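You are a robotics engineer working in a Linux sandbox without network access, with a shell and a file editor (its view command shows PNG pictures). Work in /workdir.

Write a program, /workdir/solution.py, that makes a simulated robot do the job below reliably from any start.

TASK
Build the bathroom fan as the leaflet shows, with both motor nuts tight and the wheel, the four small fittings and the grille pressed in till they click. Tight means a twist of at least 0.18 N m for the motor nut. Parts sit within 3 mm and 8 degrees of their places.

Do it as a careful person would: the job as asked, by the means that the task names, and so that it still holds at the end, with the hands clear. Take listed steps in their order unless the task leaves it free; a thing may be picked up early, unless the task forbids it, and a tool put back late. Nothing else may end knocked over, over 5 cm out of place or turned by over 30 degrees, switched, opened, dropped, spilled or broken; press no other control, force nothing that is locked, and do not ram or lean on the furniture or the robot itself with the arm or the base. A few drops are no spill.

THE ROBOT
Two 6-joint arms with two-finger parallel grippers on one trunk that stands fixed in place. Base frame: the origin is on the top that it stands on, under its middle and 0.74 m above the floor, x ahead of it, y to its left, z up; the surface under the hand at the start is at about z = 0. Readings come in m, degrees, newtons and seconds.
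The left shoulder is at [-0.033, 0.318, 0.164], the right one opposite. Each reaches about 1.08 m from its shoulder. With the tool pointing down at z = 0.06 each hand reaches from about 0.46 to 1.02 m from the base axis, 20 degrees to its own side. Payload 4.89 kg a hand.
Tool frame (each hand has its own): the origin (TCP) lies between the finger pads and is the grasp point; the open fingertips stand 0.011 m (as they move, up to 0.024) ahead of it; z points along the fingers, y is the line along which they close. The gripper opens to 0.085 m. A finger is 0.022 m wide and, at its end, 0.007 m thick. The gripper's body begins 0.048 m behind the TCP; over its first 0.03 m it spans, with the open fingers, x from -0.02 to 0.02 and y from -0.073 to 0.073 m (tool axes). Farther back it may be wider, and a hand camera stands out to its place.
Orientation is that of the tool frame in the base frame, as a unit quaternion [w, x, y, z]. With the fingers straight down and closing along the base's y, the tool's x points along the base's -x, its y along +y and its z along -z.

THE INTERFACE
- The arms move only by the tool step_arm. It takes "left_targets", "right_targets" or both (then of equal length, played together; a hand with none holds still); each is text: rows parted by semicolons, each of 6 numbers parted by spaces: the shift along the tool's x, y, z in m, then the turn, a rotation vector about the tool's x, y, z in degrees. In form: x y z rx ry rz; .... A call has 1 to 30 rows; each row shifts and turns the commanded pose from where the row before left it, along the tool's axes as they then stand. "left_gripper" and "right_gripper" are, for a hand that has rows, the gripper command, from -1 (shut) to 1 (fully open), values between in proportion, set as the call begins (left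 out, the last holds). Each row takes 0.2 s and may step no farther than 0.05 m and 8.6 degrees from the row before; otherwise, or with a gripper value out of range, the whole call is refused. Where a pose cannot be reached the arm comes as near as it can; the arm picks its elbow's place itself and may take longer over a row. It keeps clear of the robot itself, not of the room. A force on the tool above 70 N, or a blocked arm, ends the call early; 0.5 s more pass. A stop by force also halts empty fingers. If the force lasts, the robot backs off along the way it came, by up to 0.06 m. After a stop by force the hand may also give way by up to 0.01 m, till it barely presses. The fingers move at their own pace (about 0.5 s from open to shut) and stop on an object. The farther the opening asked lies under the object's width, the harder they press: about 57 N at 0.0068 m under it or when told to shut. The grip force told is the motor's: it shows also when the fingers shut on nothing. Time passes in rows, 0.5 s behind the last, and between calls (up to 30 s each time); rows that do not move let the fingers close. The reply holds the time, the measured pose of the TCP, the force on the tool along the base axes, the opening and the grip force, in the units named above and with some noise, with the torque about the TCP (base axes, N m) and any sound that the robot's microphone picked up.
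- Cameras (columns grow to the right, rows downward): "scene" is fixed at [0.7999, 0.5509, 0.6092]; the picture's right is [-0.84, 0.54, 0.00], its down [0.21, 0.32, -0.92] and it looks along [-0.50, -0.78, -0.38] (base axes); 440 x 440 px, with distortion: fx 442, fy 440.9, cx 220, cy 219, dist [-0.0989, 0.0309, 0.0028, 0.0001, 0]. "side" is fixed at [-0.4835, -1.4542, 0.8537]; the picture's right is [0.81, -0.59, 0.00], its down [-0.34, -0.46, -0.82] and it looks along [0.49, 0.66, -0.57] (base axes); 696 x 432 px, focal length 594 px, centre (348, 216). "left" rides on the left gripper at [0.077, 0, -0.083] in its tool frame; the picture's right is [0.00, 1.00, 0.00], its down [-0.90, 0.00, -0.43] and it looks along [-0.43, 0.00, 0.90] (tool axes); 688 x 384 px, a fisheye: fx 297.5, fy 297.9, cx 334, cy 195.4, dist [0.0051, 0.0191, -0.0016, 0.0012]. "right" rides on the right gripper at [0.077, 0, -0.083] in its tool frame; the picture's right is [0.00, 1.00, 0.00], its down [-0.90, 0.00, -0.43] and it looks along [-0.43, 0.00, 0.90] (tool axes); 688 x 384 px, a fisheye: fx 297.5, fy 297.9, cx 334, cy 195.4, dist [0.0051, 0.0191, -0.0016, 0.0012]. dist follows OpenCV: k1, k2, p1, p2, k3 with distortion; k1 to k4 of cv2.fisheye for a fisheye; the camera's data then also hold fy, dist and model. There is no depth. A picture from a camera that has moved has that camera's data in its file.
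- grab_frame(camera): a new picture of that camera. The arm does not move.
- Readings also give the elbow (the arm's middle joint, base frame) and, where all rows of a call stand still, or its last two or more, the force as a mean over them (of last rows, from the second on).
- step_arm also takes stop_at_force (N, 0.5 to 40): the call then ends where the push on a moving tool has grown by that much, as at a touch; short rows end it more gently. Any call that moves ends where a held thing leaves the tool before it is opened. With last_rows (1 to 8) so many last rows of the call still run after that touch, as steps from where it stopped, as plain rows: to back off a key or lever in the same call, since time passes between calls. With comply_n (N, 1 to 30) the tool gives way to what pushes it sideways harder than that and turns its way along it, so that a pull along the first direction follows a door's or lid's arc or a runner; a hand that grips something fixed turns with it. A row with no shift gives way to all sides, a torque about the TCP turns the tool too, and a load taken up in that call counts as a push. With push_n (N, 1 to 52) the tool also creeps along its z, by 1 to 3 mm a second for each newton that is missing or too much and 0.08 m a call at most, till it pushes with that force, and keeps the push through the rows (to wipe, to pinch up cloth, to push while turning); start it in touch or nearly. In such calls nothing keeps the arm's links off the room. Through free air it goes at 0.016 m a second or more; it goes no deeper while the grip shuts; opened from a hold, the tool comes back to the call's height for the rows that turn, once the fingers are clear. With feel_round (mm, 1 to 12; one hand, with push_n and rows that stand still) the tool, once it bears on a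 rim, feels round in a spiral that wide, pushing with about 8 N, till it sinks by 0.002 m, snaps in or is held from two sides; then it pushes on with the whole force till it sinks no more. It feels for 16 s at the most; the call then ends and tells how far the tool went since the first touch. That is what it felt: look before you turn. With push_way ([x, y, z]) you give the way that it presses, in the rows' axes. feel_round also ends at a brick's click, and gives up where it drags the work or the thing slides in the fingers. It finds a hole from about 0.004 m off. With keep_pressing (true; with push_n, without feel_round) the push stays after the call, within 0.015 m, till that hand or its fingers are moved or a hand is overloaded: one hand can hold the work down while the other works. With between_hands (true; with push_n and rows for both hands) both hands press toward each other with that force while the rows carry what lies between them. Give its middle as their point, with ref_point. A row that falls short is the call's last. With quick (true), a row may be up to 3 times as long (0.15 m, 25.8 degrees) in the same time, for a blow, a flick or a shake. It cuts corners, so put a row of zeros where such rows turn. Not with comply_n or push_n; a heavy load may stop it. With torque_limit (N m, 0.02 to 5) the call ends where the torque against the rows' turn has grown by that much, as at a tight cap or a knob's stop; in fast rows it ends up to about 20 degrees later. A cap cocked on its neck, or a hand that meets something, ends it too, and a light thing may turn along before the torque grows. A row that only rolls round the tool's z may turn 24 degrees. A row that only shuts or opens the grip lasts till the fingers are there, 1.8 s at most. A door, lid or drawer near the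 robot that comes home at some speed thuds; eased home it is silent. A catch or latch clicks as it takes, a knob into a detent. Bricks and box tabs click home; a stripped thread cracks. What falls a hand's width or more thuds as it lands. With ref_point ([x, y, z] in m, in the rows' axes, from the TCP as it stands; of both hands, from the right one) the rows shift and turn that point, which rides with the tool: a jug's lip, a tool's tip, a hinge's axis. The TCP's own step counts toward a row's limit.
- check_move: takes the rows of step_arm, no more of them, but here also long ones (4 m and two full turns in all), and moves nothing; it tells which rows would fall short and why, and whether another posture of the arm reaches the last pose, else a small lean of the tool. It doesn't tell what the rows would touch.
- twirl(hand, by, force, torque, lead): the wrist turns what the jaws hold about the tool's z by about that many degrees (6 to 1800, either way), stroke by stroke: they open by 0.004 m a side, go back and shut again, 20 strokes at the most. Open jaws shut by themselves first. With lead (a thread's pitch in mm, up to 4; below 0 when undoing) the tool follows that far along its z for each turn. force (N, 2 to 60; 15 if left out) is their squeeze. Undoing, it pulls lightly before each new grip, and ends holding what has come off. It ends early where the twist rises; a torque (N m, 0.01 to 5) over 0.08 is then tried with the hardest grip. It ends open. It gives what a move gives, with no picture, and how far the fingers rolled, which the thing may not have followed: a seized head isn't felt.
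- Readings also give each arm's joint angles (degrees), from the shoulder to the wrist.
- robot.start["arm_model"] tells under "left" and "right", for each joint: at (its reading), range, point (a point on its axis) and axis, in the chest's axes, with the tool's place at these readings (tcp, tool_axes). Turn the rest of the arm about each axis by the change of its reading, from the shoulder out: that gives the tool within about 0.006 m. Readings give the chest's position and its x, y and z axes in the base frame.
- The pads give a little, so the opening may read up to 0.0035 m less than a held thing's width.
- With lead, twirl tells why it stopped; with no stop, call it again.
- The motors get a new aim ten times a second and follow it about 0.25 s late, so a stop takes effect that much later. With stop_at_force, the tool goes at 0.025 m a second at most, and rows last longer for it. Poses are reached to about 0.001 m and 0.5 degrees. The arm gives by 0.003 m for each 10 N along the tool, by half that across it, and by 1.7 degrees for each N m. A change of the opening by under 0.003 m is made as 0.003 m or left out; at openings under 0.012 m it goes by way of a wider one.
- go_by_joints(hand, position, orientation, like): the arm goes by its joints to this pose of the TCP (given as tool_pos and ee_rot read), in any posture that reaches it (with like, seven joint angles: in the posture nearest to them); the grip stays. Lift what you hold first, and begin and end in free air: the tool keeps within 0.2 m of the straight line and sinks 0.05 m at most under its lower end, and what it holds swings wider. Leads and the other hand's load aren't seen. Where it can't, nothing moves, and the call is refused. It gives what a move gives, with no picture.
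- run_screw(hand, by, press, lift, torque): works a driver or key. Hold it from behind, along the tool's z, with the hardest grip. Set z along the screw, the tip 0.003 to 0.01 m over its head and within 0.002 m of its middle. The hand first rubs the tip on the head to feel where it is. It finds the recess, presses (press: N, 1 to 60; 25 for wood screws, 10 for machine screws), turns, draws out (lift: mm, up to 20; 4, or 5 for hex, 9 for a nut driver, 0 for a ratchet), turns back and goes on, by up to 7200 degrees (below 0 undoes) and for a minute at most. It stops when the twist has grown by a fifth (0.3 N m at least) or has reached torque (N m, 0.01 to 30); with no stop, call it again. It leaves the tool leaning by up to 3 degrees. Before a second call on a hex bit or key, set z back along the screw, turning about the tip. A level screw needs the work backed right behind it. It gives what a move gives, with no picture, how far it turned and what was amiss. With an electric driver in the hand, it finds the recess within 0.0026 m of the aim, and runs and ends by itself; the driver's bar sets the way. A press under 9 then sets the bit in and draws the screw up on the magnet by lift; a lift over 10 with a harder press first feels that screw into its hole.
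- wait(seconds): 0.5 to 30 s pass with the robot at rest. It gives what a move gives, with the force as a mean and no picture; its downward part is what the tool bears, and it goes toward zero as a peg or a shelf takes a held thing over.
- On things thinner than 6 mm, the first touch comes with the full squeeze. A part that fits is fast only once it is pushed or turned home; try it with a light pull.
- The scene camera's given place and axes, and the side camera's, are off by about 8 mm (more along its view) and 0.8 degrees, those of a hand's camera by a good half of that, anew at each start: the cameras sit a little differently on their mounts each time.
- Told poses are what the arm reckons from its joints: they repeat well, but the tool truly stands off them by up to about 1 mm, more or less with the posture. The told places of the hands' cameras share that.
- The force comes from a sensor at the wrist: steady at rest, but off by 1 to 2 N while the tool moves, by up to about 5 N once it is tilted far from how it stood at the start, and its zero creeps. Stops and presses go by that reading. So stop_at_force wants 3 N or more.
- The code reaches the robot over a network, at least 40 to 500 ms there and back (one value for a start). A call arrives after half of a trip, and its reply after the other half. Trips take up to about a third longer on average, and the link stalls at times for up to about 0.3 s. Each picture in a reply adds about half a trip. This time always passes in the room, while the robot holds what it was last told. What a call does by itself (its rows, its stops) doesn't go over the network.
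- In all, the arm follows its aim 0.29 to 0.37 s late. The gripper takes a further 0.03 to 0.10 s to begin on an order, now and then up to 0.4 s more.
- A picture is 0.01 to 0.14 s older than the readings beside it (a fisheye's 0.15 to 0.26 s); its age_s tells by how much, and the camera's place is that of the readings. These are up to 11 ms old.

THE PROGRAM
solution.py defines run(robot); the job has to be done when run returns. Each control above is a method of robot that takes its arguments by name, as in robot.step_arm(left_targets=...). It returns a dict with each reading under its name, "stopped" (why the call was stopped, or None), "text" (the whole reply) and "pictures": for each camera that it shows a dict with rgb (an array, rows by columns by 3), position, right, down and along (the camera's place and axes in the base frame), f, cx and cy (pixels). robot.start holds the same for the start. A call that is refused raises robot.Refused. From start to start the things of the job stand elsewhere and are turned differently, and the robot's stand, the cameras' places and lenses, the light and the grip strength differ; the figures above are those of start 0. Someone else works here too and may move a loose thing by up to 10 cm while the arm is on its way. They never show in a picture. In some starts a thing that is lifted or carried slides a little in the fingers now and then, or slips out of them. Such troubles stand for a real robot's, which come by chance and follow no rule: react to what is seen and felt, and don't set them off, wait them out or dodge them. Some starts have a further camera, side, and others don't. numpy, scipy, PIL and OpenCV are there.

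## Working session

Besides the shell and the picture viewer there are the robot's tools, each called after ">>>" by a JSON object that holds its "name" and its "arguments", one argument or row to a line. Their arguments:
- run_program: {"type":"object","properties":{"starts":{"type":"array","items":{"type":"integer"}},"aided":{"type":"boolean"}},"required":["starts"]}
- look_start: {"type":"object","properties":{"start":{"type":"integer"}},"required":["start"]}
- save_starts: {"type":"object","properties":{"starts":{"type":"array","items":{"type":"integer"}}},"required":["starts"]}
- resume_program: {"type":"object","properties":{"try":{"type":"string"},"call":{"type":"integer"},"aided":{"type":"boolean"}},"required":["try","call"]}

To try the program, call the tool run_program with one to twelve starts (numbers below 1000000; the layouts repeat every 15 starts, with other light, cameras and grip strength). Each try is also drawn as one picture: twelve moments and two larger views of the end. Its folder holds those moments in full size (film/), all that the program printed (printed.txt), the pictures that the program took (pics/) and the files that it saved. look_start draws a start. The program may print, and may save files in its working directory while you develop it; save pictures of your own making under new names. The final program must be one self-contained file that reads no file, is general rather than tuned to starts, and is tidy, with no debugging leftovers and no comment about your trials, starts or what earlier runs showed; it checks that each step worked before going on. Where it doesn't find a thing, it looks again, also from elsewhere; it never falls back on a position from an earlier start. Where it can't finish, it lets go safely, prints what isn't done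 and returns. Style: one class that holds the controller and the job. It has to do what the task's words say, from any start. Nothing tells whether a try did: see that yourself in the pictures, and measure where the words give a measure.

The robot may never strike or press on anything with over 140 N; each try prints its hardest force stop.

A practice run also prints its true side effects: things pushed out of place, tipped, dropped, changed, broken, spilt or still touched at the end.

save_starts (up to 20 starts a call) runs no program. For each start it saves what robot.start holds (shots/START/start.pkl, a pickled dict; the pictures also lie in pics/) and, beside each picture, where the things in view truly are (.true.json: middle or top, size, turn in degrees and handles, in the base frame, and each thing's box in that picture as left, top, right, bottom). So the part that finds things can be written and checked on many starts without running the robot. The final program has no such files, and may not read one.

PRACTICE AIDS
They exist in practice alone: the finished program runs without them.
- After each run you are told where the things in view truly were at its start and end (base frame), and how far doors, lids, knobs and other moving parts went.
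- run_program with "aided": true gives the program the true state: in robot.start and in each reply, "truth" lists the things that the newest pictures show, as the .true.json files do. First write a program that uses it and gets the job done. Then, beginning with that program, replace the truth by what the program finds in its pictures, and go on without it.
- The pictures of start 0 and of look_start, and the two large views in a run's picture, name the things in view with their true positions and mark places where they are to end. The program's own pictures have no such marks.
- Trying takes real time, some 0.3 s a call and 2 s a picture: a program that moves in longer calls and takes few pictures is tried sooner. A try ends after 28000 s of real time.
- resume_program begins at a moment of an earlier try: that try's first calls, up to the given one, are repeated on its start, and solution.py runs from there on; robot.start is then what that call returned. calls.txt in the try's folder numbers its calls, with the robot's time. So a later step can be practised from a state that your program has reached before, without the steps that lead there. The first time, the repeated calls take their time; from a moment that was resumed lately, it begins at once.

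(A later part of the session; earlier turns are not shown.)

```bash
cd /workdir && wc -l src/*.py dev/*.py tools/*.py
```

```text
    84 src/a_head.py
   369 src/b_models.py
   196 src/c_motion.py
   322 src/d_vision.py
   138 src/e_plan.py
   219 src/f_job.py
    33 dev/base.py
    14 dev/d1.py
    24 dev/e1.py
    40 dev/j.py
    24 dev/m1.py
    24 dev/m2.py
    19 dev/m3.py
    22 dev/m4.py
    25 dev/m5.py
    31 dev/mlib.py
    23 dev/r1.py
    16 dev/r2.py
    43 tools/cam.py
   137 tools/core0.py
    55 tools/lib0.py
    29 tools/m_cal.py
    23 tools/m_grip.py
    33 tools/m_house.py
    32 tools/m_parts.py
    25 tools/m_parts2.py
    16 tools/m_rail.py
    90 tools/mock.py
    39 tools/off.py
    12 tools/ov.py
    42 tools/shape.py
     4 tools/sub.py
    10 tools/t_board.py
     9 tools/t_cal.py
    26 tools/t_col.py
    14 tools/t_find.py
    13 tools/t_misc.py
    15 tools/t_ortho.py
    36 tools/t_plan.py
     5 tools/t_sheet.py
    24 tools/t_zoom.py
    13 tools/truth_table.py
    33 tools/z.py
    20 tools/zo.py
  2421 total
```

```bash
cd /workdir && cat src/a_head.py src/b_models.py
```

```text
"""Builds the bathroom fan in the leaflet's order.

Every thing is a small solid model that is fitted to the edges in the hand cameras' pictures.
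The right hand does the work; the left one is parked out of its way.
Poses are 4 x 4 matrices in metres and angles are degrees; the models are written in millimetres.
"""
import functools
import heapq
import itertools
import time
from types import SimpleNamespace as Record

import cv2
import numpy as np
from numpy.linalg import inv, norm
from scipy.spatial.transform import Rotation


def shift(x=0.0, y=0.0, z=0.0):
    pose = np.eye(4)
    pose[:3, 3] = x, y, z
    return pose


def turn(x=0.0, y=0.0, z=0.0):
    pose = np.eye(4)
    pose[:3, :3] = cv2.Rodrigues(np.radians([x, y, z], dtype=float))[0]
    return pose


def turn_of(pose):
    return Rotation.from_matrix(pose[:3, :3]).as_rotvec(degrees=True)


def carry(pose, points):
    return np.asarray(points) @ pose[:3, :3].T + pose[:3, 3]


def wrap(angle, period=360):
    return (angle + period / 2) % period - period / 2


def bearing(vector):
    return np.degrees(np.arctan2(vector[1], vector[0]))


def heading_to(angle):
    return np.array([np.cos(np.radians(angle)), np.sin(np.radians(angle)), 0.0])


def hanging(point, yaw, lean=0.0):
    """A tool pose with the fingers down. The camera looks toward yaw; a positive lean lifts it."""
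    return shift(*point) @ turn(z=yaw) @ turn(y=180 + lean)


def yaw_of(pose):
    return bearing(pose[:3, 1]) - 90


def raised(pose, height):
    return shift(z=height) @ pose


def apart(first, second):
    """The distance and the angle between two poses."""
    return norm(first[:3, 3] - second[:3, 3]), norm(turn_of(inv(first) @ second))


def cheapest_first(options, surcharge):
    """Yields the items of (cost, item) pairs by their full cost, working out a surcharge only once it matters."""
    queue = sorted((cost, number, False) for number, (cost, _) in enumerate(options))
    while queue:
        cost, number, complete = heapq.heappop(queue)
        if complete and cost < np.inf:
            yield options[number][1]
        elif not complete:
            heapq.heappush(queue, (cost + surcharge(options[number][1]), number, True))


def rows(start, poses):
    steps = [inv(a) @ b for a, b in zip([start] + poses, poses)]
    return '; '.join(' '.join(f'{value:.6f}' for value in [*step[:3, 3], *turn_of(step)]) for step in steps)


# ---- solid models

def box(x0, x1, y0, y1, z0, z1, colour):
    low, high = np.sort([[x0, y0, z0], [x1, y1, z1]], axis=0) / 1000
    return Record(round=False, low=low, high=high, colour=colour)


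def tube(u, v, radius, w0, w1, colour, bore=0.0, axis=2):
    """A cylinder from w0 to w1 along the given axis; u and v place it on the two axes that follow."""
    order = [(axis + 1) % 3, (axis + 2) % 3, axis]
    back = np.argsort(order)
    low = np.array([u - radius, v - radius, w0])[back] / 1000
    high = np.array([u + radius, v + radius, w1])[back] / 1000
    return Record(round=True, low=low, high=high, colour=colour, order=order, back=back,
                  radius=radius / 1000, bore=bore / 1000, half=(w1 - w0) / 2000)


def frame(x, y, half_x, half_y, wall, z0, z1, colour):
    """Four walls round an opening of the given half sizes."""
    out_x, out_y = half_x + wall, half_y + wall
    return ([box(x + s * half_x, x + s * out_x, y - out_y, y + out_y, z0, z1, colour) for s in (-1, 1)]
            + [box(x - out_x, x + out_x, y + s * half_y, y + s * out_y, z0, z1, colour) for s in (-1, 1)])


def solid(parts, colour, period=0, tipped=()):
    """A thing's model. Its colour is what gives it away in a picture, and it looks the same after a turn
    by period about z (0: round). Tipped lists the turns about x and y in which it may lie, other than upright."""
    low, high = np.min([part.low for part in parts], axis=0), np.max([part.high for part in parts], axis=0)
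    return Record(parts=parts, colour=colour, period=period, size=high - low, centre=(low + high) / 2,
                  corners=np.array(list(itertools.product(*zip(low, high)))), radius=norm(high - low) / 2,
                  rests=[turn(*angles) for angles in [(0, 0), *tipped]])


def step(seat, entry, handle, bite, widths, top, spread, clicks=False):
    """How a part goes in. Its foot ends at the seat, in the housing's frame, and first meets the housing at
    the height of entry. The fingertips go a bite past its handle, where it has the given widths across its y
    and its x. They press on it at the height of top, a spread apart."""
    return Record(seat=shift(*np.divide(seat, 1000)), travel=(entry - seat[2]) / 1000, handle=np.divide(handle, 1000),
                  bite=bite / 1000, widths=np.divide(widths, 1000), top=top / 1000, spread=spread / 1000, clicks=clicks)


def moved(part, offset):
    return Record(**{**vars(part), 'low': part.low + offset, 'high': part.high + offset})


WOOD, RIM, PLANK = (165, 140, 100), (186, 140, 92), (207, 180, 132)
WHITE, STEEL, GREY = (216, 214, 200), (162, 165, 162), (122, 127, 126)
SLATE, BLACK = (68, 68, 65), (33, 33, 31)
RED, ORANGE, COPPER = (204, 82, 62), (226, 102, 38), (160, 96, 58)
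YELLOW, BRASS, BLUE = (225, 174, 42), (208, 161, 68), (66, 99, 162)
ON_HEAD, ON_SIDE, ON_FRONT, ON_BACK = (180, 0), (90, 0), (0, 90), (0, -90)

MODELS = {
    'housing': solid(
        frame(0, 0, 97.6, 92.6, 2.4, 0, 82, GREY) + [box(-100, 100, -95, 95, 0, 3, GREY)]
        + [tube(0, 40.5, 31, 97.3, 100.3, BLACK, axis=0),
           box(38.5, 81.5, -87.5, -52.5, 3, 40, BLACK), tube(60, -70, 12.6, 46, 49, WHITE, bore=8.5),
           box(-81.5, -38.5, -87.5, -52.5, 3, 40, BLACK), *frame(-60, -70, 12.5, 10.5, 3, 40, 49, WHITE),
           box(38.5, 81.5, 52.5, 87.5, 3, 40, BLACK), *frame(60, 70, 18.5, 10.5, 3, 40, 49, BLUE),
           box(-81.5, -38.5, 52.5, 91.5, 3, 40, BLACK), tube(-60, 72, 16.2, 40, 49, BLACK, bore=13)]
        + [part for s in (-1, 1) for part in (
            tube(62 * s, 0, 9, 3, 20, STEEL), tube(62 * s, 0, 3, 20, 45, STEEL),
            box(100, 109, 43.5 * s, 49 * s, 0, 60, GREY), box(107, 109, 37.5 * s, 49 * s, 0, 60, GREY))],
        GREY, 360),
    'board': solid(frame(0, 0, 129, 144, 6, 0, 12, RIM) + [box(-130, 130, -145, 145, 0, 6, PLANK)], PLANK, 180),
    'foot': solid([tube(0, 0, 75, 0, 20, SLATE), tube(0, 0, 60, 20, 230, SLATE)], SLATE),
    'mount': solid([tube(0, 0, 11, 0, 12, RED, bore=3.5)], RED, 0, [ON_SIDE]),
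    'motor': solid(
        [box(-28, 28, -18, 18, 0, 38, SLATE), box(-75, 75, -14, 14, 24, 26, STEEL),
         box(-15, 15, -25.5, 25.5, 8, 33.5, COPPER), tube(0, 0, 11, 38, 38.5, STEEL), tube(0, 0, 7, 38, 44, STEEL), tube(0, 0, 3, 44, 64, STEEL),
         tube(-62, 0, 4, 25, 26.1, SLATE), tube(62, 0, 4, 25, 26.1, SLATE)], GREY, 180, [ON_SIDE]),
    'nut': solid([tube(0, 0, 12.2, 3.4, 15, BRASS), tube(0, 0, 7.5, 0, 3.4, BRASS), tube(0, 0, 2.9, -0.05, 15.05, BLACK)],
                 BRASS, 0, [ON_HEAD, ON_SIDE]),
    'wheel': solid(
        [tube(0, 0, 50, 0, 2.5, WHITE), tube(0, 0, 49, 2.5, 20, STEEL, bore=42), tube(0, 0, 50, 20, 22.5, WHITE, bore=46),
         tube(0, 0, 9, 2.5, 26, WHITE), tube(0, 0, 3, 25, 26.05, SLATE)], WHITE),
    'gland': solid([tube(0, 0, 12, 9, 28, ORANGE, bore=5.5), tube(0, 0, 8, 0, 9, ORANGE)], ORANGE, 0, [ON_HEAD, ON_SIDE]),
    'receptacle': solid(
        [box(-12, 12, -10, 10, 0, 30, WHITE)] + [box(5.5 * s, 7 * s, -3.5, 3.5, 29, 30.05, BLACK) for s in (-1, 1)],
        WHITE, 180, [ON_HEAD, ON_SIDE, ON_FRONT]),
    'sensor': solid([box(-18, 18, -10, 10, 0, 30, BLUE), tube(0, 0, 5, 30, 32, WHITE)], BLUE, 180, [ON_HEAD, ON_SIDE, ON_FRONT]),
    'capacitor': solid([tube(0, 0, 12.5, 0, 36, YELLOW), tube(0, 0, 9, 36, 37, BLACK)], YELLOW, 0, [ON_HEAD, ON_SIDE]),
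    'collar': solid(
        [box(-21, -17, -42, 42, 0, 76, SLATE), tube(0, 38, 34, -17, 21, SLATE, axis=0),
         box(-6, 19.5, -4, 4, 70, 90, SLATE), tube(0, 38, 30.6, -21.1, -20, STEEL, axis=0)], SLATE, 360,
        [ON_FRONT, ON_BACK]),
    'grille': solid(
        [box(-111, 111, -106, 106, 7, 14, WHITE), box(-97, 97, -92, 92, 0, 7, WHITE), tube(0, 0, 20, 14, 32, WHITE),
         tube(0, 0, 12, 32, 33, STEEL)] + [box(-90, 90, 73.3 * s, 76.7 * s, 13, 14.05, SLATE) for s in (-1, 1)],
        WHITE, 180),
}

STEPS = {
    'mount 1': step((-62, 0, 20), 45, (0, 0, 8), 5, [22], 12, 10),
    'mount 2': step((62, 0, 20), 45, (0, 0, 8), 5, [22], 12, 10),
    'motor': step((0, 0, 8), 21, (0, 0, 26), 10, [52, 0], 38, 26),
    'nut 1': step((-62, 0, 34.5), 45, (0, 0, 11.5), 4, [25.8], 15, 10),
    'nut 2': step((62, 0, 34.5), 45, (0, 0, 11.5), 4, [25.8], 15, 10),
    'wheel': step((0, 0, 54), 72, (0, 0, 20), 8, [18], 26, 8, clicks=True),
    'gland': step((60, -70, 40), 49, (0, 0, 20), 5, [24], 28, 10, clicks=True),
    'receptacle': step((-60, -70, 40), 49, (0, 0, 20), 5, [20, 24], 30, 8, clicks=True),
    'sensor': step((60, 70, 40), 49, (0, 0, 20), 5, [20, 36], 30, 14, clicks=True),
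    'capacitor': step((-60, 72, 40), 49, (0, 0, 24), 5, [25], 37, 8, clicks=True),
    'collar': step((122.3, 0, 3), 60, (6.75, 0, 82), 6, [8, 0], 90, 0),
    'grille': step((0, 0, 75), 82, (0, 0, 24), 7, [40], 32, 26, clicks=True),
}
BOARDS = {'board 1': 'grille', 'board 2': 'motor'}

WIDEST = 0.085
GIVE = 0.0003  # m that the arm yields to each newton
TIGHT = 0.27  # N m, with a margin over the 0.18 that a nut needs
WRIST_LENGTH, WRIST_OFFSET = 0.242, 0.134
PARKING = (0.38, 0.34, 0.33)
SAFE_HEIGHT, HOVER = 0.105, 0.05
SURVEY = ((0.30, -0.99, -90), (0.33, -0.83, -90), (0.33, -0.60, -30), (0.30, -0.37, 40), (0.28, -0.20, 90))
CAMERA_SLACK = (6, 6, 6, 1, 1, 1)
BENCH = Record(low=np.array([-0.02, -1.1]), high=np.array([0.53, -0.02]))


def kind_of(name):
    return name.split()[0]


def respun(model, pose):
    """A round model's pose, spun about its own axis till its x is level."""
    return pose if model.period else pose @ turn(z=bearing(pose[2, :2]) - 90)


def at_rest(model, pose, floor):
    """The nearest pose in which the model lies flat on a floor of this height."""
    middle, pose = carry(pose, model.centre), respun(model, pose).copy()
    axis = abs(pose[2, :3]).argmax()
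    upright = Rotation.align_vectors([0, 0, np.sign(pose[2, axis])], pose[:3, axis])[0]
    pose[:3, :3] = upright.as_matrix() @ pose[:3, :3]
    corners = carry(pose, model.corners)
    return shift(*(middle - corners.mean(axis=0))[:2], floor - corners[:, 2].min()) @ pose


def tilt_of(pose):
    return np.degrees(np.arccos(np.clip(pose[2, 2], -1, 1)))


def fingertip(gap):
    """How far the fingertips stand ahead of the tool's origin at this opening."""
    return np.sqrt(0.0575 ** 2 - (gap / 2 - 0.0057) ** 2) - 0.033


@functools.cache
def hand_pieces(gap):
    """The gripper and its camera as convex pieces, each given by points on it in the tool's frame."""
    g, t = gap * 500, fingertip(gap) * 1000
    knuckle = 60 + 0.35 * g
    finger = [(-11, 11, [(g, t), (g + 7.5, t), (g + 7.5, t - 44), (g, t - 44)]),
              (-11, 11, [(g + 7, t - 6), (g + 12.5, t - 8), (g + 13, t - 44), (g + 7, t - 44)]),
              (-14, 14, [(g, t - 38), (g + 13, t - 38), (g + 20, t - 44), (g + 31, t - 44), (g + 31, t - 58), (g, t - 58)]),
              (-14, 14, [(g + 14, t - 50), (g + 31, t - 44), (knuckle, -62), (knuckle, -80), (40, -85)]),
              (-20, 20, [(g - 2, t - 50), (g + 14, t - 50), (22, -85), (4, -85)])]
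    body = [(-20, 20, [(-25, -48), (25, -48), (42, -85), (-42, -85)]),
            (-38, 38, [(-38, -100), (38, -100), (38, -160), (-38, -160)]),
            (-56, -30, [(-20, -83), (20, -83), (20, -120), (-20, -120)]),
            (35, 98, [(-28, -77), (28, -77), (28, -125), (-28, -125)])]
    pieces = []
    for x0, x1, outline in finger + [(a, b, np.multiply(o, (-1, 1))) for a, b, o in finger] + body:
        spacing = 3 if min(z for _, z in outline) > -100 else 8
        ring = np.vstack([np.linspace(a, b, int(norm(a - b) / spacing) + 2)
                          for a, b in zip(np.array(outline), np.roll(outline, -1, axis=0))])
        pieces.append(np.vstack([np.c_[np.full(len(ring), x), ring]
                                 for x in np.linspace(x0, x1, (x1 - x0) // spacing + 2)]) / 1000)
    return pieces


def hand_points(gap):
    return np.vstack(hand_pieces(round(gap, 3)))


def pad_corners(tool, gap):
    """Where the two ends of the fingertips' edge are, the lower one first."""
    corners = carry(tool, [(x, 0, fingertip(gap)) for x in (-0.011, 0.011)])
    return corners[corners[:, 2].argsort()]


def workable(tool):
    """Whether the tool hangs steeply enough, with its camera well off the bench."""
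    return tool[2, 2] < -0.46 and tool[2, 0] > -0.65 and abs(tool[2, 1]) < 0.55


def distances(model, points):
    """How far each point, in the model's frame, lies outside each of its parts (below zero: inside)."""
    gaps = []
    for part in model.parts:
        local = points - (part.low + part.high) / 2
        if part.round:
            u, v, w = local[:, part.order].T
            out = np.hypot(u, v)
            excess = np.c_[np.maximum(out - part.radius, part.bore - out if part.bore else -1), abs(w) - part.half]
        else:
            excess = abs(local) - (part.high - part.low) / 2
        gaps.append(norm(np.maximum(excess, 0), axis=1) + np.minimum(excess.max(axis=1), 0))
    return np.array(gaps)


# ---- pictures of the models

def camera_pose(picture):
    pose = shift(*picture['position'])
    pose[:3, :3] = Rotation.from_matrix(np.transpose([picture[axis] for axis in ('right', 'down', 'along')])).as_matrix()
    return pose


def project(view, points):
    """The pixels at which the fisheye camera sees these points."""
    local = carry(inv(view.pose), points)
    out = np.maximum(np.hypot(local[..., 0], local[..., 1]), 1e-12)
    angle = np.arctan2(out, local[..., 2])
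    return view.centre + view.focal * local[..., :2] * (angle * np.polyval(view.lens, angle ** 2) / out)[..., None]


def sight(view, pixels):
    """The directions in which these pixels look."""
    flat = (np.asarray(pixels, float) - view.centre) / view.focal
    out = angle = np.maximum(norm(flat, axis=-1, keepdims=True), 1e-9)
    for _ in range(8):
        angle = out / np.polyval(view.lens, angle ** 2)
    return np.concatenate([flat * np.sin(angle) / out, np.cos(angle)], axis=-1) @ view.pose[:3, :3].T


def sample(image, pixels):
    pixels = pixels.astype(np.float32)
    return cv2.remap(image, pixels[..., 0], pixels[..., 1], cv2.INTER_LINEAR)


def shade(rgb):
    """Colours as their hue and a little of their brightness, both measured from the table's wood."""
    level = np.log((np.asarray(rgb, np.float32) + 4) / np.float32(np.add(WOOD, 4)))
    hue = level[..., ::2] - level[..., 1:2]
    return np.concatenate([hue / (norm(hue, axis=-1, keepdims=True) + 0.5), level.mean(axis=-1, keepdims=True) / 5], axis=-1)


def likeness(first, second):
    return np.exp(-((first - second) ** 2).sum(axis=-1) / 0.05)


def grain(image, blur):
    """Which way the edges run at each pixel, as the cosine and sine of twice their angle."""
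    level = np.log(image + 12)
    across, down = cv2.Sobel(level, -1, 1, 0, scale=1 / 8), cv2.Sobel(level, -1, 0, 1, scale=1 / 8)
    xx, yy, xy = (cv2.blur(product.sum(axis=2), (3, 3)) for product in (across ** 2, down ** 2, across * down))
    return cv2.GaussianBlur(np.dstack([xx - yy, 2 * xy]) / (xx + yy + 0.004)[..., None], (0, 0), blur)


def bench_grid(cell, height):
    x, y = np.meshgrid(*(np.arange(a, b, cell) for a, b in zip(BENCH.low, BENCH.high)))
    return np.dstack([x, y, np.full_like(x, height)])


def hits(part, origin, rays):
    """Yields the rays that meet each face of a part, with their depths and the face's normals."""
    first, second = (part.low - origin) / rays, (part.high - origin) / rays
    near = np.minimum(first, second)
    depth = near.max(axis=1)
    met = np.flatnonzero(depth < np.maximum(first, second).min(axis=1))
    if not part.round:
        yield met, depth[met], np.eye(3)[near[met].argmax(axis=1)] * -np.sign(rays[met])
        return
    start, rays = (origin - (part.low + part.high) / 2)[part.order], rays[met][:, part.order]
    a, b = (rays[:, :2] ** 2).sum(axis=1), rays[:, :2] @ start[:2]
    for radius, side in ((part.radius, 1), (part.bore, -1))[:2 if part.bore else 1]:
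        root = b * b - a * (start[:2] @ start[:2] - radius ** 2)
        depth = (-b - side * np.sqrt(np.maximum(root, 0))) / a
        point = start + depth[:, None] * rays
        good = (root > 0) & (abs(point[:, 2]) < part.half)
        yield met[good], depth[good], (point[good] * (side / radius, side / radius, 0))[:, part.back]
    facing = -np.sign(rays[:, 2])
    depth = (facing * part.half - start[2]) / rays[:, 2]
    out = norm(start[:2] + depth[:, None] * rays[:, :2], axis=1)
    good = (out < part.radius) & (out >= part.bore)
    yield met[good], depth[good], np.outer(facing[good], (0, 0, 1))[:, part.back]


def render(scene, origin, rays):
    """What each ray meets among the scene's (model, pose) pairs, or else on the table: its depth, its
    colour, how much light that gets, and the number of the thing (-1 for the table)."""
    depth = origin[2] / np.maximum(-rays[:, 2], 1e-3) + 0.01
    colour, light, owner = np.full((len(rays), 3), WOOD, float), np.ones(len(rays)), np.full(len(rays), -1)
    for number, (model, pose) in enumerate(scene):
        toward = carry(pose, model.centre) - origin
        near = np.flatnonzero(toward @ toward - (rays @ toward) ** 2 < model.radius ** 2)
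        start, local = carry(inv(pose), origin), rays[near] @ pose[:3, :3] + 1e-12
        for part in model.parts if len(near) else ():
            for met, far, normals in hits(part, start, local):
                front = (far > 0) & (far < depth[near[met]])
                index = near[met[front]]
                depth[index], colour[index], owner[index] = far[front], part.colour, number
                light[index] = 0.62 + 0.38 * np.maximum(normals[front] @ pose[2, :3], -0.5)
    return Record(depth=depth, colour=colour, light=light, owner=owner)


def wireframe(model, origin, spacing):
    """Points on a model's edges and on its cylinders' outlines as seen from origin, with their tangents."""
    points, tangents = [], []

    def line(a, b):
        count = int(norm(b - a) / spacing + 0.5)
        points.append(a + np.outer((np.arange(count) + 0.5) / max(count, 1), b - a))
        tangents.append(np.tile((b - a) / norm(b - a), (count, 1)))

    for part in model.parts:
        if not part.round:
            corners = np.array(list(itertools.product(*zip(part.low, part.high))))
            for corner, bit in itertools.product(range(8), (1, 2, 4)):
                if not corner & bit:
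                    line(corners[corner], corners[corner | bit])
            continue
        middle, axes = (part.low + part.high) / 2, np.eye(3)[part.order]
        for radius, end in itertools.product(filter(None, (part.radius, part.bore)), (-part.half, part.half)):
            angles = np.linspace(0, 2 * np.pi, max(10, int(2 * np.pi * radius / spacing)), endpoint=False)
            points.append(middle + end * axes[2] + radius * np.c_[np.cos(angles), np.sin(angles)] @ axes[:2])
            tangents.append(np.c_[-np.sin(angles), np.cos(angles)] @ axes[:2])
        seen_from = axes[:2] @ (origin - middle)
        spread = np.degrees(np.arccos(min(1, part.radius / max(norm(seen_from), 1e-9))))
        for side in (-spread, spread):
            flank = middle + part.radius * heading_to(bearing(seen_from) + side) @ axes
            line(flank - part.half * axes[2], flank + part.half * axes[2])
    return np.vstack(points), np.vstack(tangents)


def unit(vectors):
    return vectors / np.maximum(norm(vectors, axis=-1, keepdims=True), 1e-12)


def expected_edges(view, model, pose, others):
    """The model's edge points that should show in a view, with their pixels, normals and steps in colour."""
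    origin = view.pose[:3, 3]
    spacing = max(model.radius / 30, norm(carry(pose, model.centre) - origin) / 150)
    points, tangents = wireframe(model, carry(inv(pose), origin), spacing)
    points, tangents = carry(pose, points), tangents @ pose[:3, :3].T
    pixels, rays = project(view, points), unit(points - origin)
    across = np.cross(rays, tangents)
    keep = (sample(view.clear, pixels[None])[0] > 0.99) & (norm(across, axis=1) > 0.3)
    points, tangents, pixels, rays, across = points[keep], tangents[keep], pixels[keep], rays[keep], unit(across[keep])
    sides = render([(model, pose)] + others, origin, unit(np.vstack([rays + 0.002 * across, rays - 0.002 * across])))
    depths, colours = sides.depth.reshape(2, -1), (sides.colour * sides.light[:, None]).reshape(2, -1, 3)
    distance, change = norm(points - origin, axis=1), colours[0] - colours[1]
    keep = ((abs(depths.min(axis=0) - distance) < 0.007) & (depths.max(axis=0) > distance - 0.0015)
            & (norm(change, axis=1) > 18) & (sides.owner.reshape(2, -1) == 0).any(axis=0))
    points, pixels = points[keep], pixels[keep]
    normals = unit(project(view, points + 1e-4 * tangents[keep]) - pixels)[:, ::-1] * (-1, 1)
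    normals *= np.sign(((project(view, points + 1e-4 * across[keep]) - pixels) * normals).sum(axis=1))[:, None]
    return Record(points=points, pixels=pixels, normals=normals, change=unit(change[keep]),
                  leeway=np.maximum(1.1, 0.0006 * view.focal[0] / distance[keep]))


def match_edges(view, edges, span):
    """How many pixels along its normal each edge truly lies, and how much to trust that."""
    offsets = np.arange(-span - 1, span + 1.01, 0.5)
    line = edges.pixels[:, None] + offsets[:, None] * edges.normals[:, None]
    along = edges.normals[:, None, ::-1] * (-1, 1)
    profile = sum(sample(view.image, line + k * along) for k in (-1, 0, 1)) / 3
    slope, offsets = profile[:, 2:] - profile[:, :-2], offsets[1:-1]
    strength = np.maximum((slope * edges.change[:, None]).sum(axis=2), 0.35 * norm(slope, axis=2))
    before, peak, after = strength[:, :-2], strength[:, 1:-1], strength[:, 2:]
    merit = np.where((peak > before) & (peak >= after) & (peak > 3.5), np.sqrt(peak), 0)
    merit *= np.exp(-(offsets[1:-1] / span) ** 2)
    best = np.arange(len(merit)), merit.argmax(axis=1)
    bend = np.minimum(before[best] - 2 * peak[best] + after[best], -1e-6)
    found = offsets[1:-1][best[1]] + 0.25 * np.clip((before[best] - after[best]) / bend, -2, 2)
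    return found, np.where(merit[best] > 0, np.minimum(peak[best] / 20, 1), 0)
```

```bash
cd /workdir && cat src/c_motion.py
```

```text
class FanBuilder:
    """The controller of the arm, the vision and the job."""

    def __init__(self, robot):
        self.robot = robot
        self.reading = dict(robot.start)
        self.arm = self.read_arm()
        self.aim = self.tool()
        self.way = (0, 0, 1)
        self.eye = inv(self.aim) @ camera_pose(robot.start['pictures']['right'])
        self.mounting = np.eye(4)
        self.tint = None
        self.models = {name: MODELS[kind_of(name)] for name in ('foot', 'housing', *BOARDS, *STEPS)}
        self.where = {'foot': shift(*self.arm.foot)}
        self.fitted = []
        self.held = None
        self.shunned = []
        self.heard = ''

    # ---- the arm

    def tool(self, hand='right'):
        w, x, y, z = self.reading[hand + '_ee_rot']
        pose = shift(*self.reading[hand + '_tool_pos'])
        pose[:3, :3] = Rotation.from_quat([x, y, z, w]).as_matrix()
        return pose

    def gap(self):
        return self.reading['right_finger_gap']

    def wrist(self):
        return self.reading['right_joint angles'][-1]

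    def read_arm(self):
        model = self.reading['arm_model']['right']
        joints = [i for i, axis in enumerate(model['axis']) if norm(axis) > 0.5]
        chest = np.array(self.reading['chest position'])
        home = shift(*(chest + model['tcp']))
        home[:3, :3] = np.transpose(model['tool_axes'])
        arm = Record(joints=joints, home=home, **{key: np.array(model[key], float)[joints]
                                                  for key in ('at', 'range', 'point', 'axis')})
        arm.point += chest
        arm.foot = arm.point[0, :2]
        return arm

    def polar(self, point):
        """Bearing and distance of a point from the arm's foot."""
        offset = np.asarray(point)[:2] - self.arm.foot
        return bearing(offset), norm(offset)

    def forward(self, angles):
        """The tool's pose, and each joint's point and axis, at these joint angles."""
        pose, points, axes = np.eye(4), [], []
        for point, axis, change in zip(self.arm.point, self.arm.axis, angles - self.arm.at):
            points.append(carry(pose, point))
            axes.append(pose[:3, :3] @ axis)
            link = turn(*(axis * change))
            link[:3, 3] = point - link[:3, :3] @ point
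            pose = pose @ link
        return pose @ self.arm.home, np.array(points), np.array(axes)

    def posture(self, goal):
        """Joint angles for a tool pose with the elbow up, or None where it is out of the joints' reach."""
        heading, distance = self.polar(carry(goal, [0, 0, -WRIST_LENGTH]))
        heading -= np.degrees(np.arcsin(min(1, WRIST_OFFSET / distance)))
        angles = np.array([heading, 0, 110, 110, 90, wrap(heading - yaw_of(goal))])
        for _ in range(25):
            pose, points, axes = self.forward(angles)
            miss = np.r_[goal[:3, 3] - pose[:3, 3], np.radians(turn_of(goal @ inv(pose)))]
            if norm(miss) < 1e-3:
                angles[5] = wrap(angles[5])
                inside = (angles > self.arm.range[:, 0] + 2) & (angles < self.arm.range[:, 1] - 2)
                return angles if inside.all() and 12 < angles[4] < 168 else None
            rates = np.vstack([np.cross(axes, pose[:3, 3] - points).T, axes.T])
            step = np.degrees(np.linalg.solve(rates.T @ rates + 1e-5 * np.eye(6), rates.T @ miss))
            angles = angles + step * min(1, 25 / np.abs(step).max())
        return None

    def path(self, goals, stride=1):
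        """Poses through the goals, a row apart. Long legs bend round the arm's foot, and the wrist
        turns the way that its range allows."""
        start, poses = self.aim, []
        angles = np.array(self.reading['right_joint angles'])[self.arm.joints]
        for goal in goals:
            yaw, swing = yaw_of(start), wrap(yaw_of(goal) - yaw_of(start))
            ahead = self.posture(goal)
            if ahead is not None:
                rough = ahead[0] - angles[0] - ahead[5] + angles[5]
                swing, angles = rough + wrap(swing - rough), ahead
            lean = turn(z=-yaw) @ shift(*-start[:3, 3]) @ start
            bend = turn_of(inv(lean) @ turn(z=-yaw_of(goal)) @ goal)
            (first, near), (last, far) = self.polar(start[:3, 3]), self.polar(goal[:3, 3])
            arc = np.radians(abs(last - first)) * max(near, far)
            length = norm([arc, far - near, goal[2, 3] - start[2, 3]])
            count = int(max(length / 0.048, norm([swing, norm(bend)]) / 8.2) / stride) + 1
            for s in np.arange(1, count + 1) / count:
                point = (1 - s) * start[:3, 3] + s * goal[:3, 3]
                if arc > 0.1:
                    point[:2] = self.arm.foot + (near + s * (far - near)) * heading_to(first + s * (last - first))[:2]
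                poses.append(shift(*point) @ turn(z=yaw + s * swing) @ lean @ turn(*(s * bend)))
            start = goal
        return poses

    def call(self, control, **arguments):
        reply = getattr(self.robot, control)(**arguments)
        self.reading.update(reply)
        self.heard += reply.get('heard') or ''
        return reply

    def go(self, *goals, opening=None, **options):
        """Moves the right hand through the goals and returns why it stopped early, or None."""
        if opening is not None:
            options['right_gripper'] = float(np.clip(2 * opening / WIDEST - 1, -1, 1))
        poses = self.path(goals or [self.aim])
        for first in range(0, len(poses), 30):
            batch = poses[first:first + 30]
            reply = self.call('step_arm', right_targets=rows(self.aim, batch), **options)
            self.aim, reached = batch[-1].copy(), self.tool()
            miss = inv(self.aim) @ reached
            if 'now the measured one' in reply['text'] or norm(turn_of(miss)) > 1.5:
                self.aim = reached
            elif reply['stopped'] or norm(miss[:3, 3]) > 0.003:
                self.aim[:3, 3] = reached[:3, 3]
            if self.held and (self.reading['right_grasp_force'] < 2 or 'left the tool' in (reply['stopped'] or '')):
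                self.held = None
                raise RuntimeError('it has left the fingers')
            if reply['stopped']:
                return reply['stopped']
        return None

    def move(self, *goals, **options):
        """A move through free air."""
        if self.go(*goals, **options) or apart(self.tool(), goals[-1])[0] > 0.008:
            self.shunned.append(goals[-1])
            raise RuntimeError('the hand did not get through')

    def push(self, force, rows_long=4, **options):
        """Presses straight down from where the hand is."""
        self.go(*[self.aim] * rows_long, push_n=force, push_way=(-self.aim[2, :3]).round(4).tolist(), **options)
        self.aim[:3, 3] = self.tool()[:3, 3] - (0, 0, GIVE * self.reading['right_ft_force'][2])

    def roll(self, angle, **options):
        """Rolls the hand about its own axis and returns why it stopped early, or None."""
        count = int(abs(angle) / 23.5) + 1
        reply = self.call('step_arm', right_targets='; '.join([f'0 0 0 0 0 {angle / count:.3f}'] * count), **options)
        self.aim = self.tool() if reply['stopped'] else self.aim @ turn(z=angle)
        return reply['stopped']

    def settle(self, goal, within=0.0007):
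        """Goes to a goal close by and takes out what is left between it and the measured pose."""
        for _ in range(3):
            miss, lag = inv(goal) @ self.tool(), inv(self.aim) @ self.tool()
            if norm(miss[:2, 3]) < within and abs(miss[2, 3]) < within + 0.0005 and norm(turn_of(miss)) < 0.6:
                return
            gain = 0.5 if norm(lag[:3, 3]) < 0.0015 else 0.8
            self.aim = self.aim @ shift(*(gain * lag[:3, 3])) @ turn(*(0.6 * turn_of(lag)))
            self.go(goal)

    def in_reach(self, goals):
        """Whether the arm can follow the goals from where it is without meeting the robot itself."""
        if any(self.posture(goal) is None for goal in goals):
            return False
        return 'fall short' not in self.robot.check_move(right_targets=rows(self.aim, self.path(goals, 4)[:30]))['text']

    def lift_needed(self, tool, load=None):
        """How far the hand must rise from this pose to pass over everything on the bench."""
        load = load or self.held
        points = hand_points(0.03)[::5]
        if load:
            points = np.vstack([points, carry(inv(load.grip), self.models[load.name].corners)])
        return SAFE_HEIGHT - carry(tool, points)[:, 2].min()

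    def way_up(self, tool, way=(0, 0, 1), load=None):
        """The pose, along this way from the tool's, from which the hand can travel."""
        return shift(*np.multiply(way, max(0, self.lift_needed(tool, load)) / way[2])) @ tool

    def rise(self):
        if self.lift_needed(self.aim) > 0.003:
            self.move(self.way_up(self.aim, self.way))

    def travel(self, goal, way=(0, 0, 1), **options):
        """Rises, crosses over the bench and comes down along the way to the goal."""
        distance, angle = apart(shift(z=goal[2, 3] - self.aim[2, 3]) @ self.aim, goal)
        if distance < 0.008 and angle < 12:
            self.move(goal, **options)
        else:
            self.rise()
            self.move(self.way_up(goal, way), goal, **options)
        self.way = way

    def park_left_hand(self):
        start = self.tool('left')
        corners = [start[:3, 3], [PARKING[0], start[1, 3], PARKING[2]], PARKING]
        poses = [shift(*(point - start[:3, 3])) @ start for a, b in zip(corners, corners[1:])
                 for point in np.linspace(a, b, int(norm(np.subtract(a, b)) / 0.045) + 2)[1:]]
        self.call('step_arm', left_targets=rows(start, poses))
```

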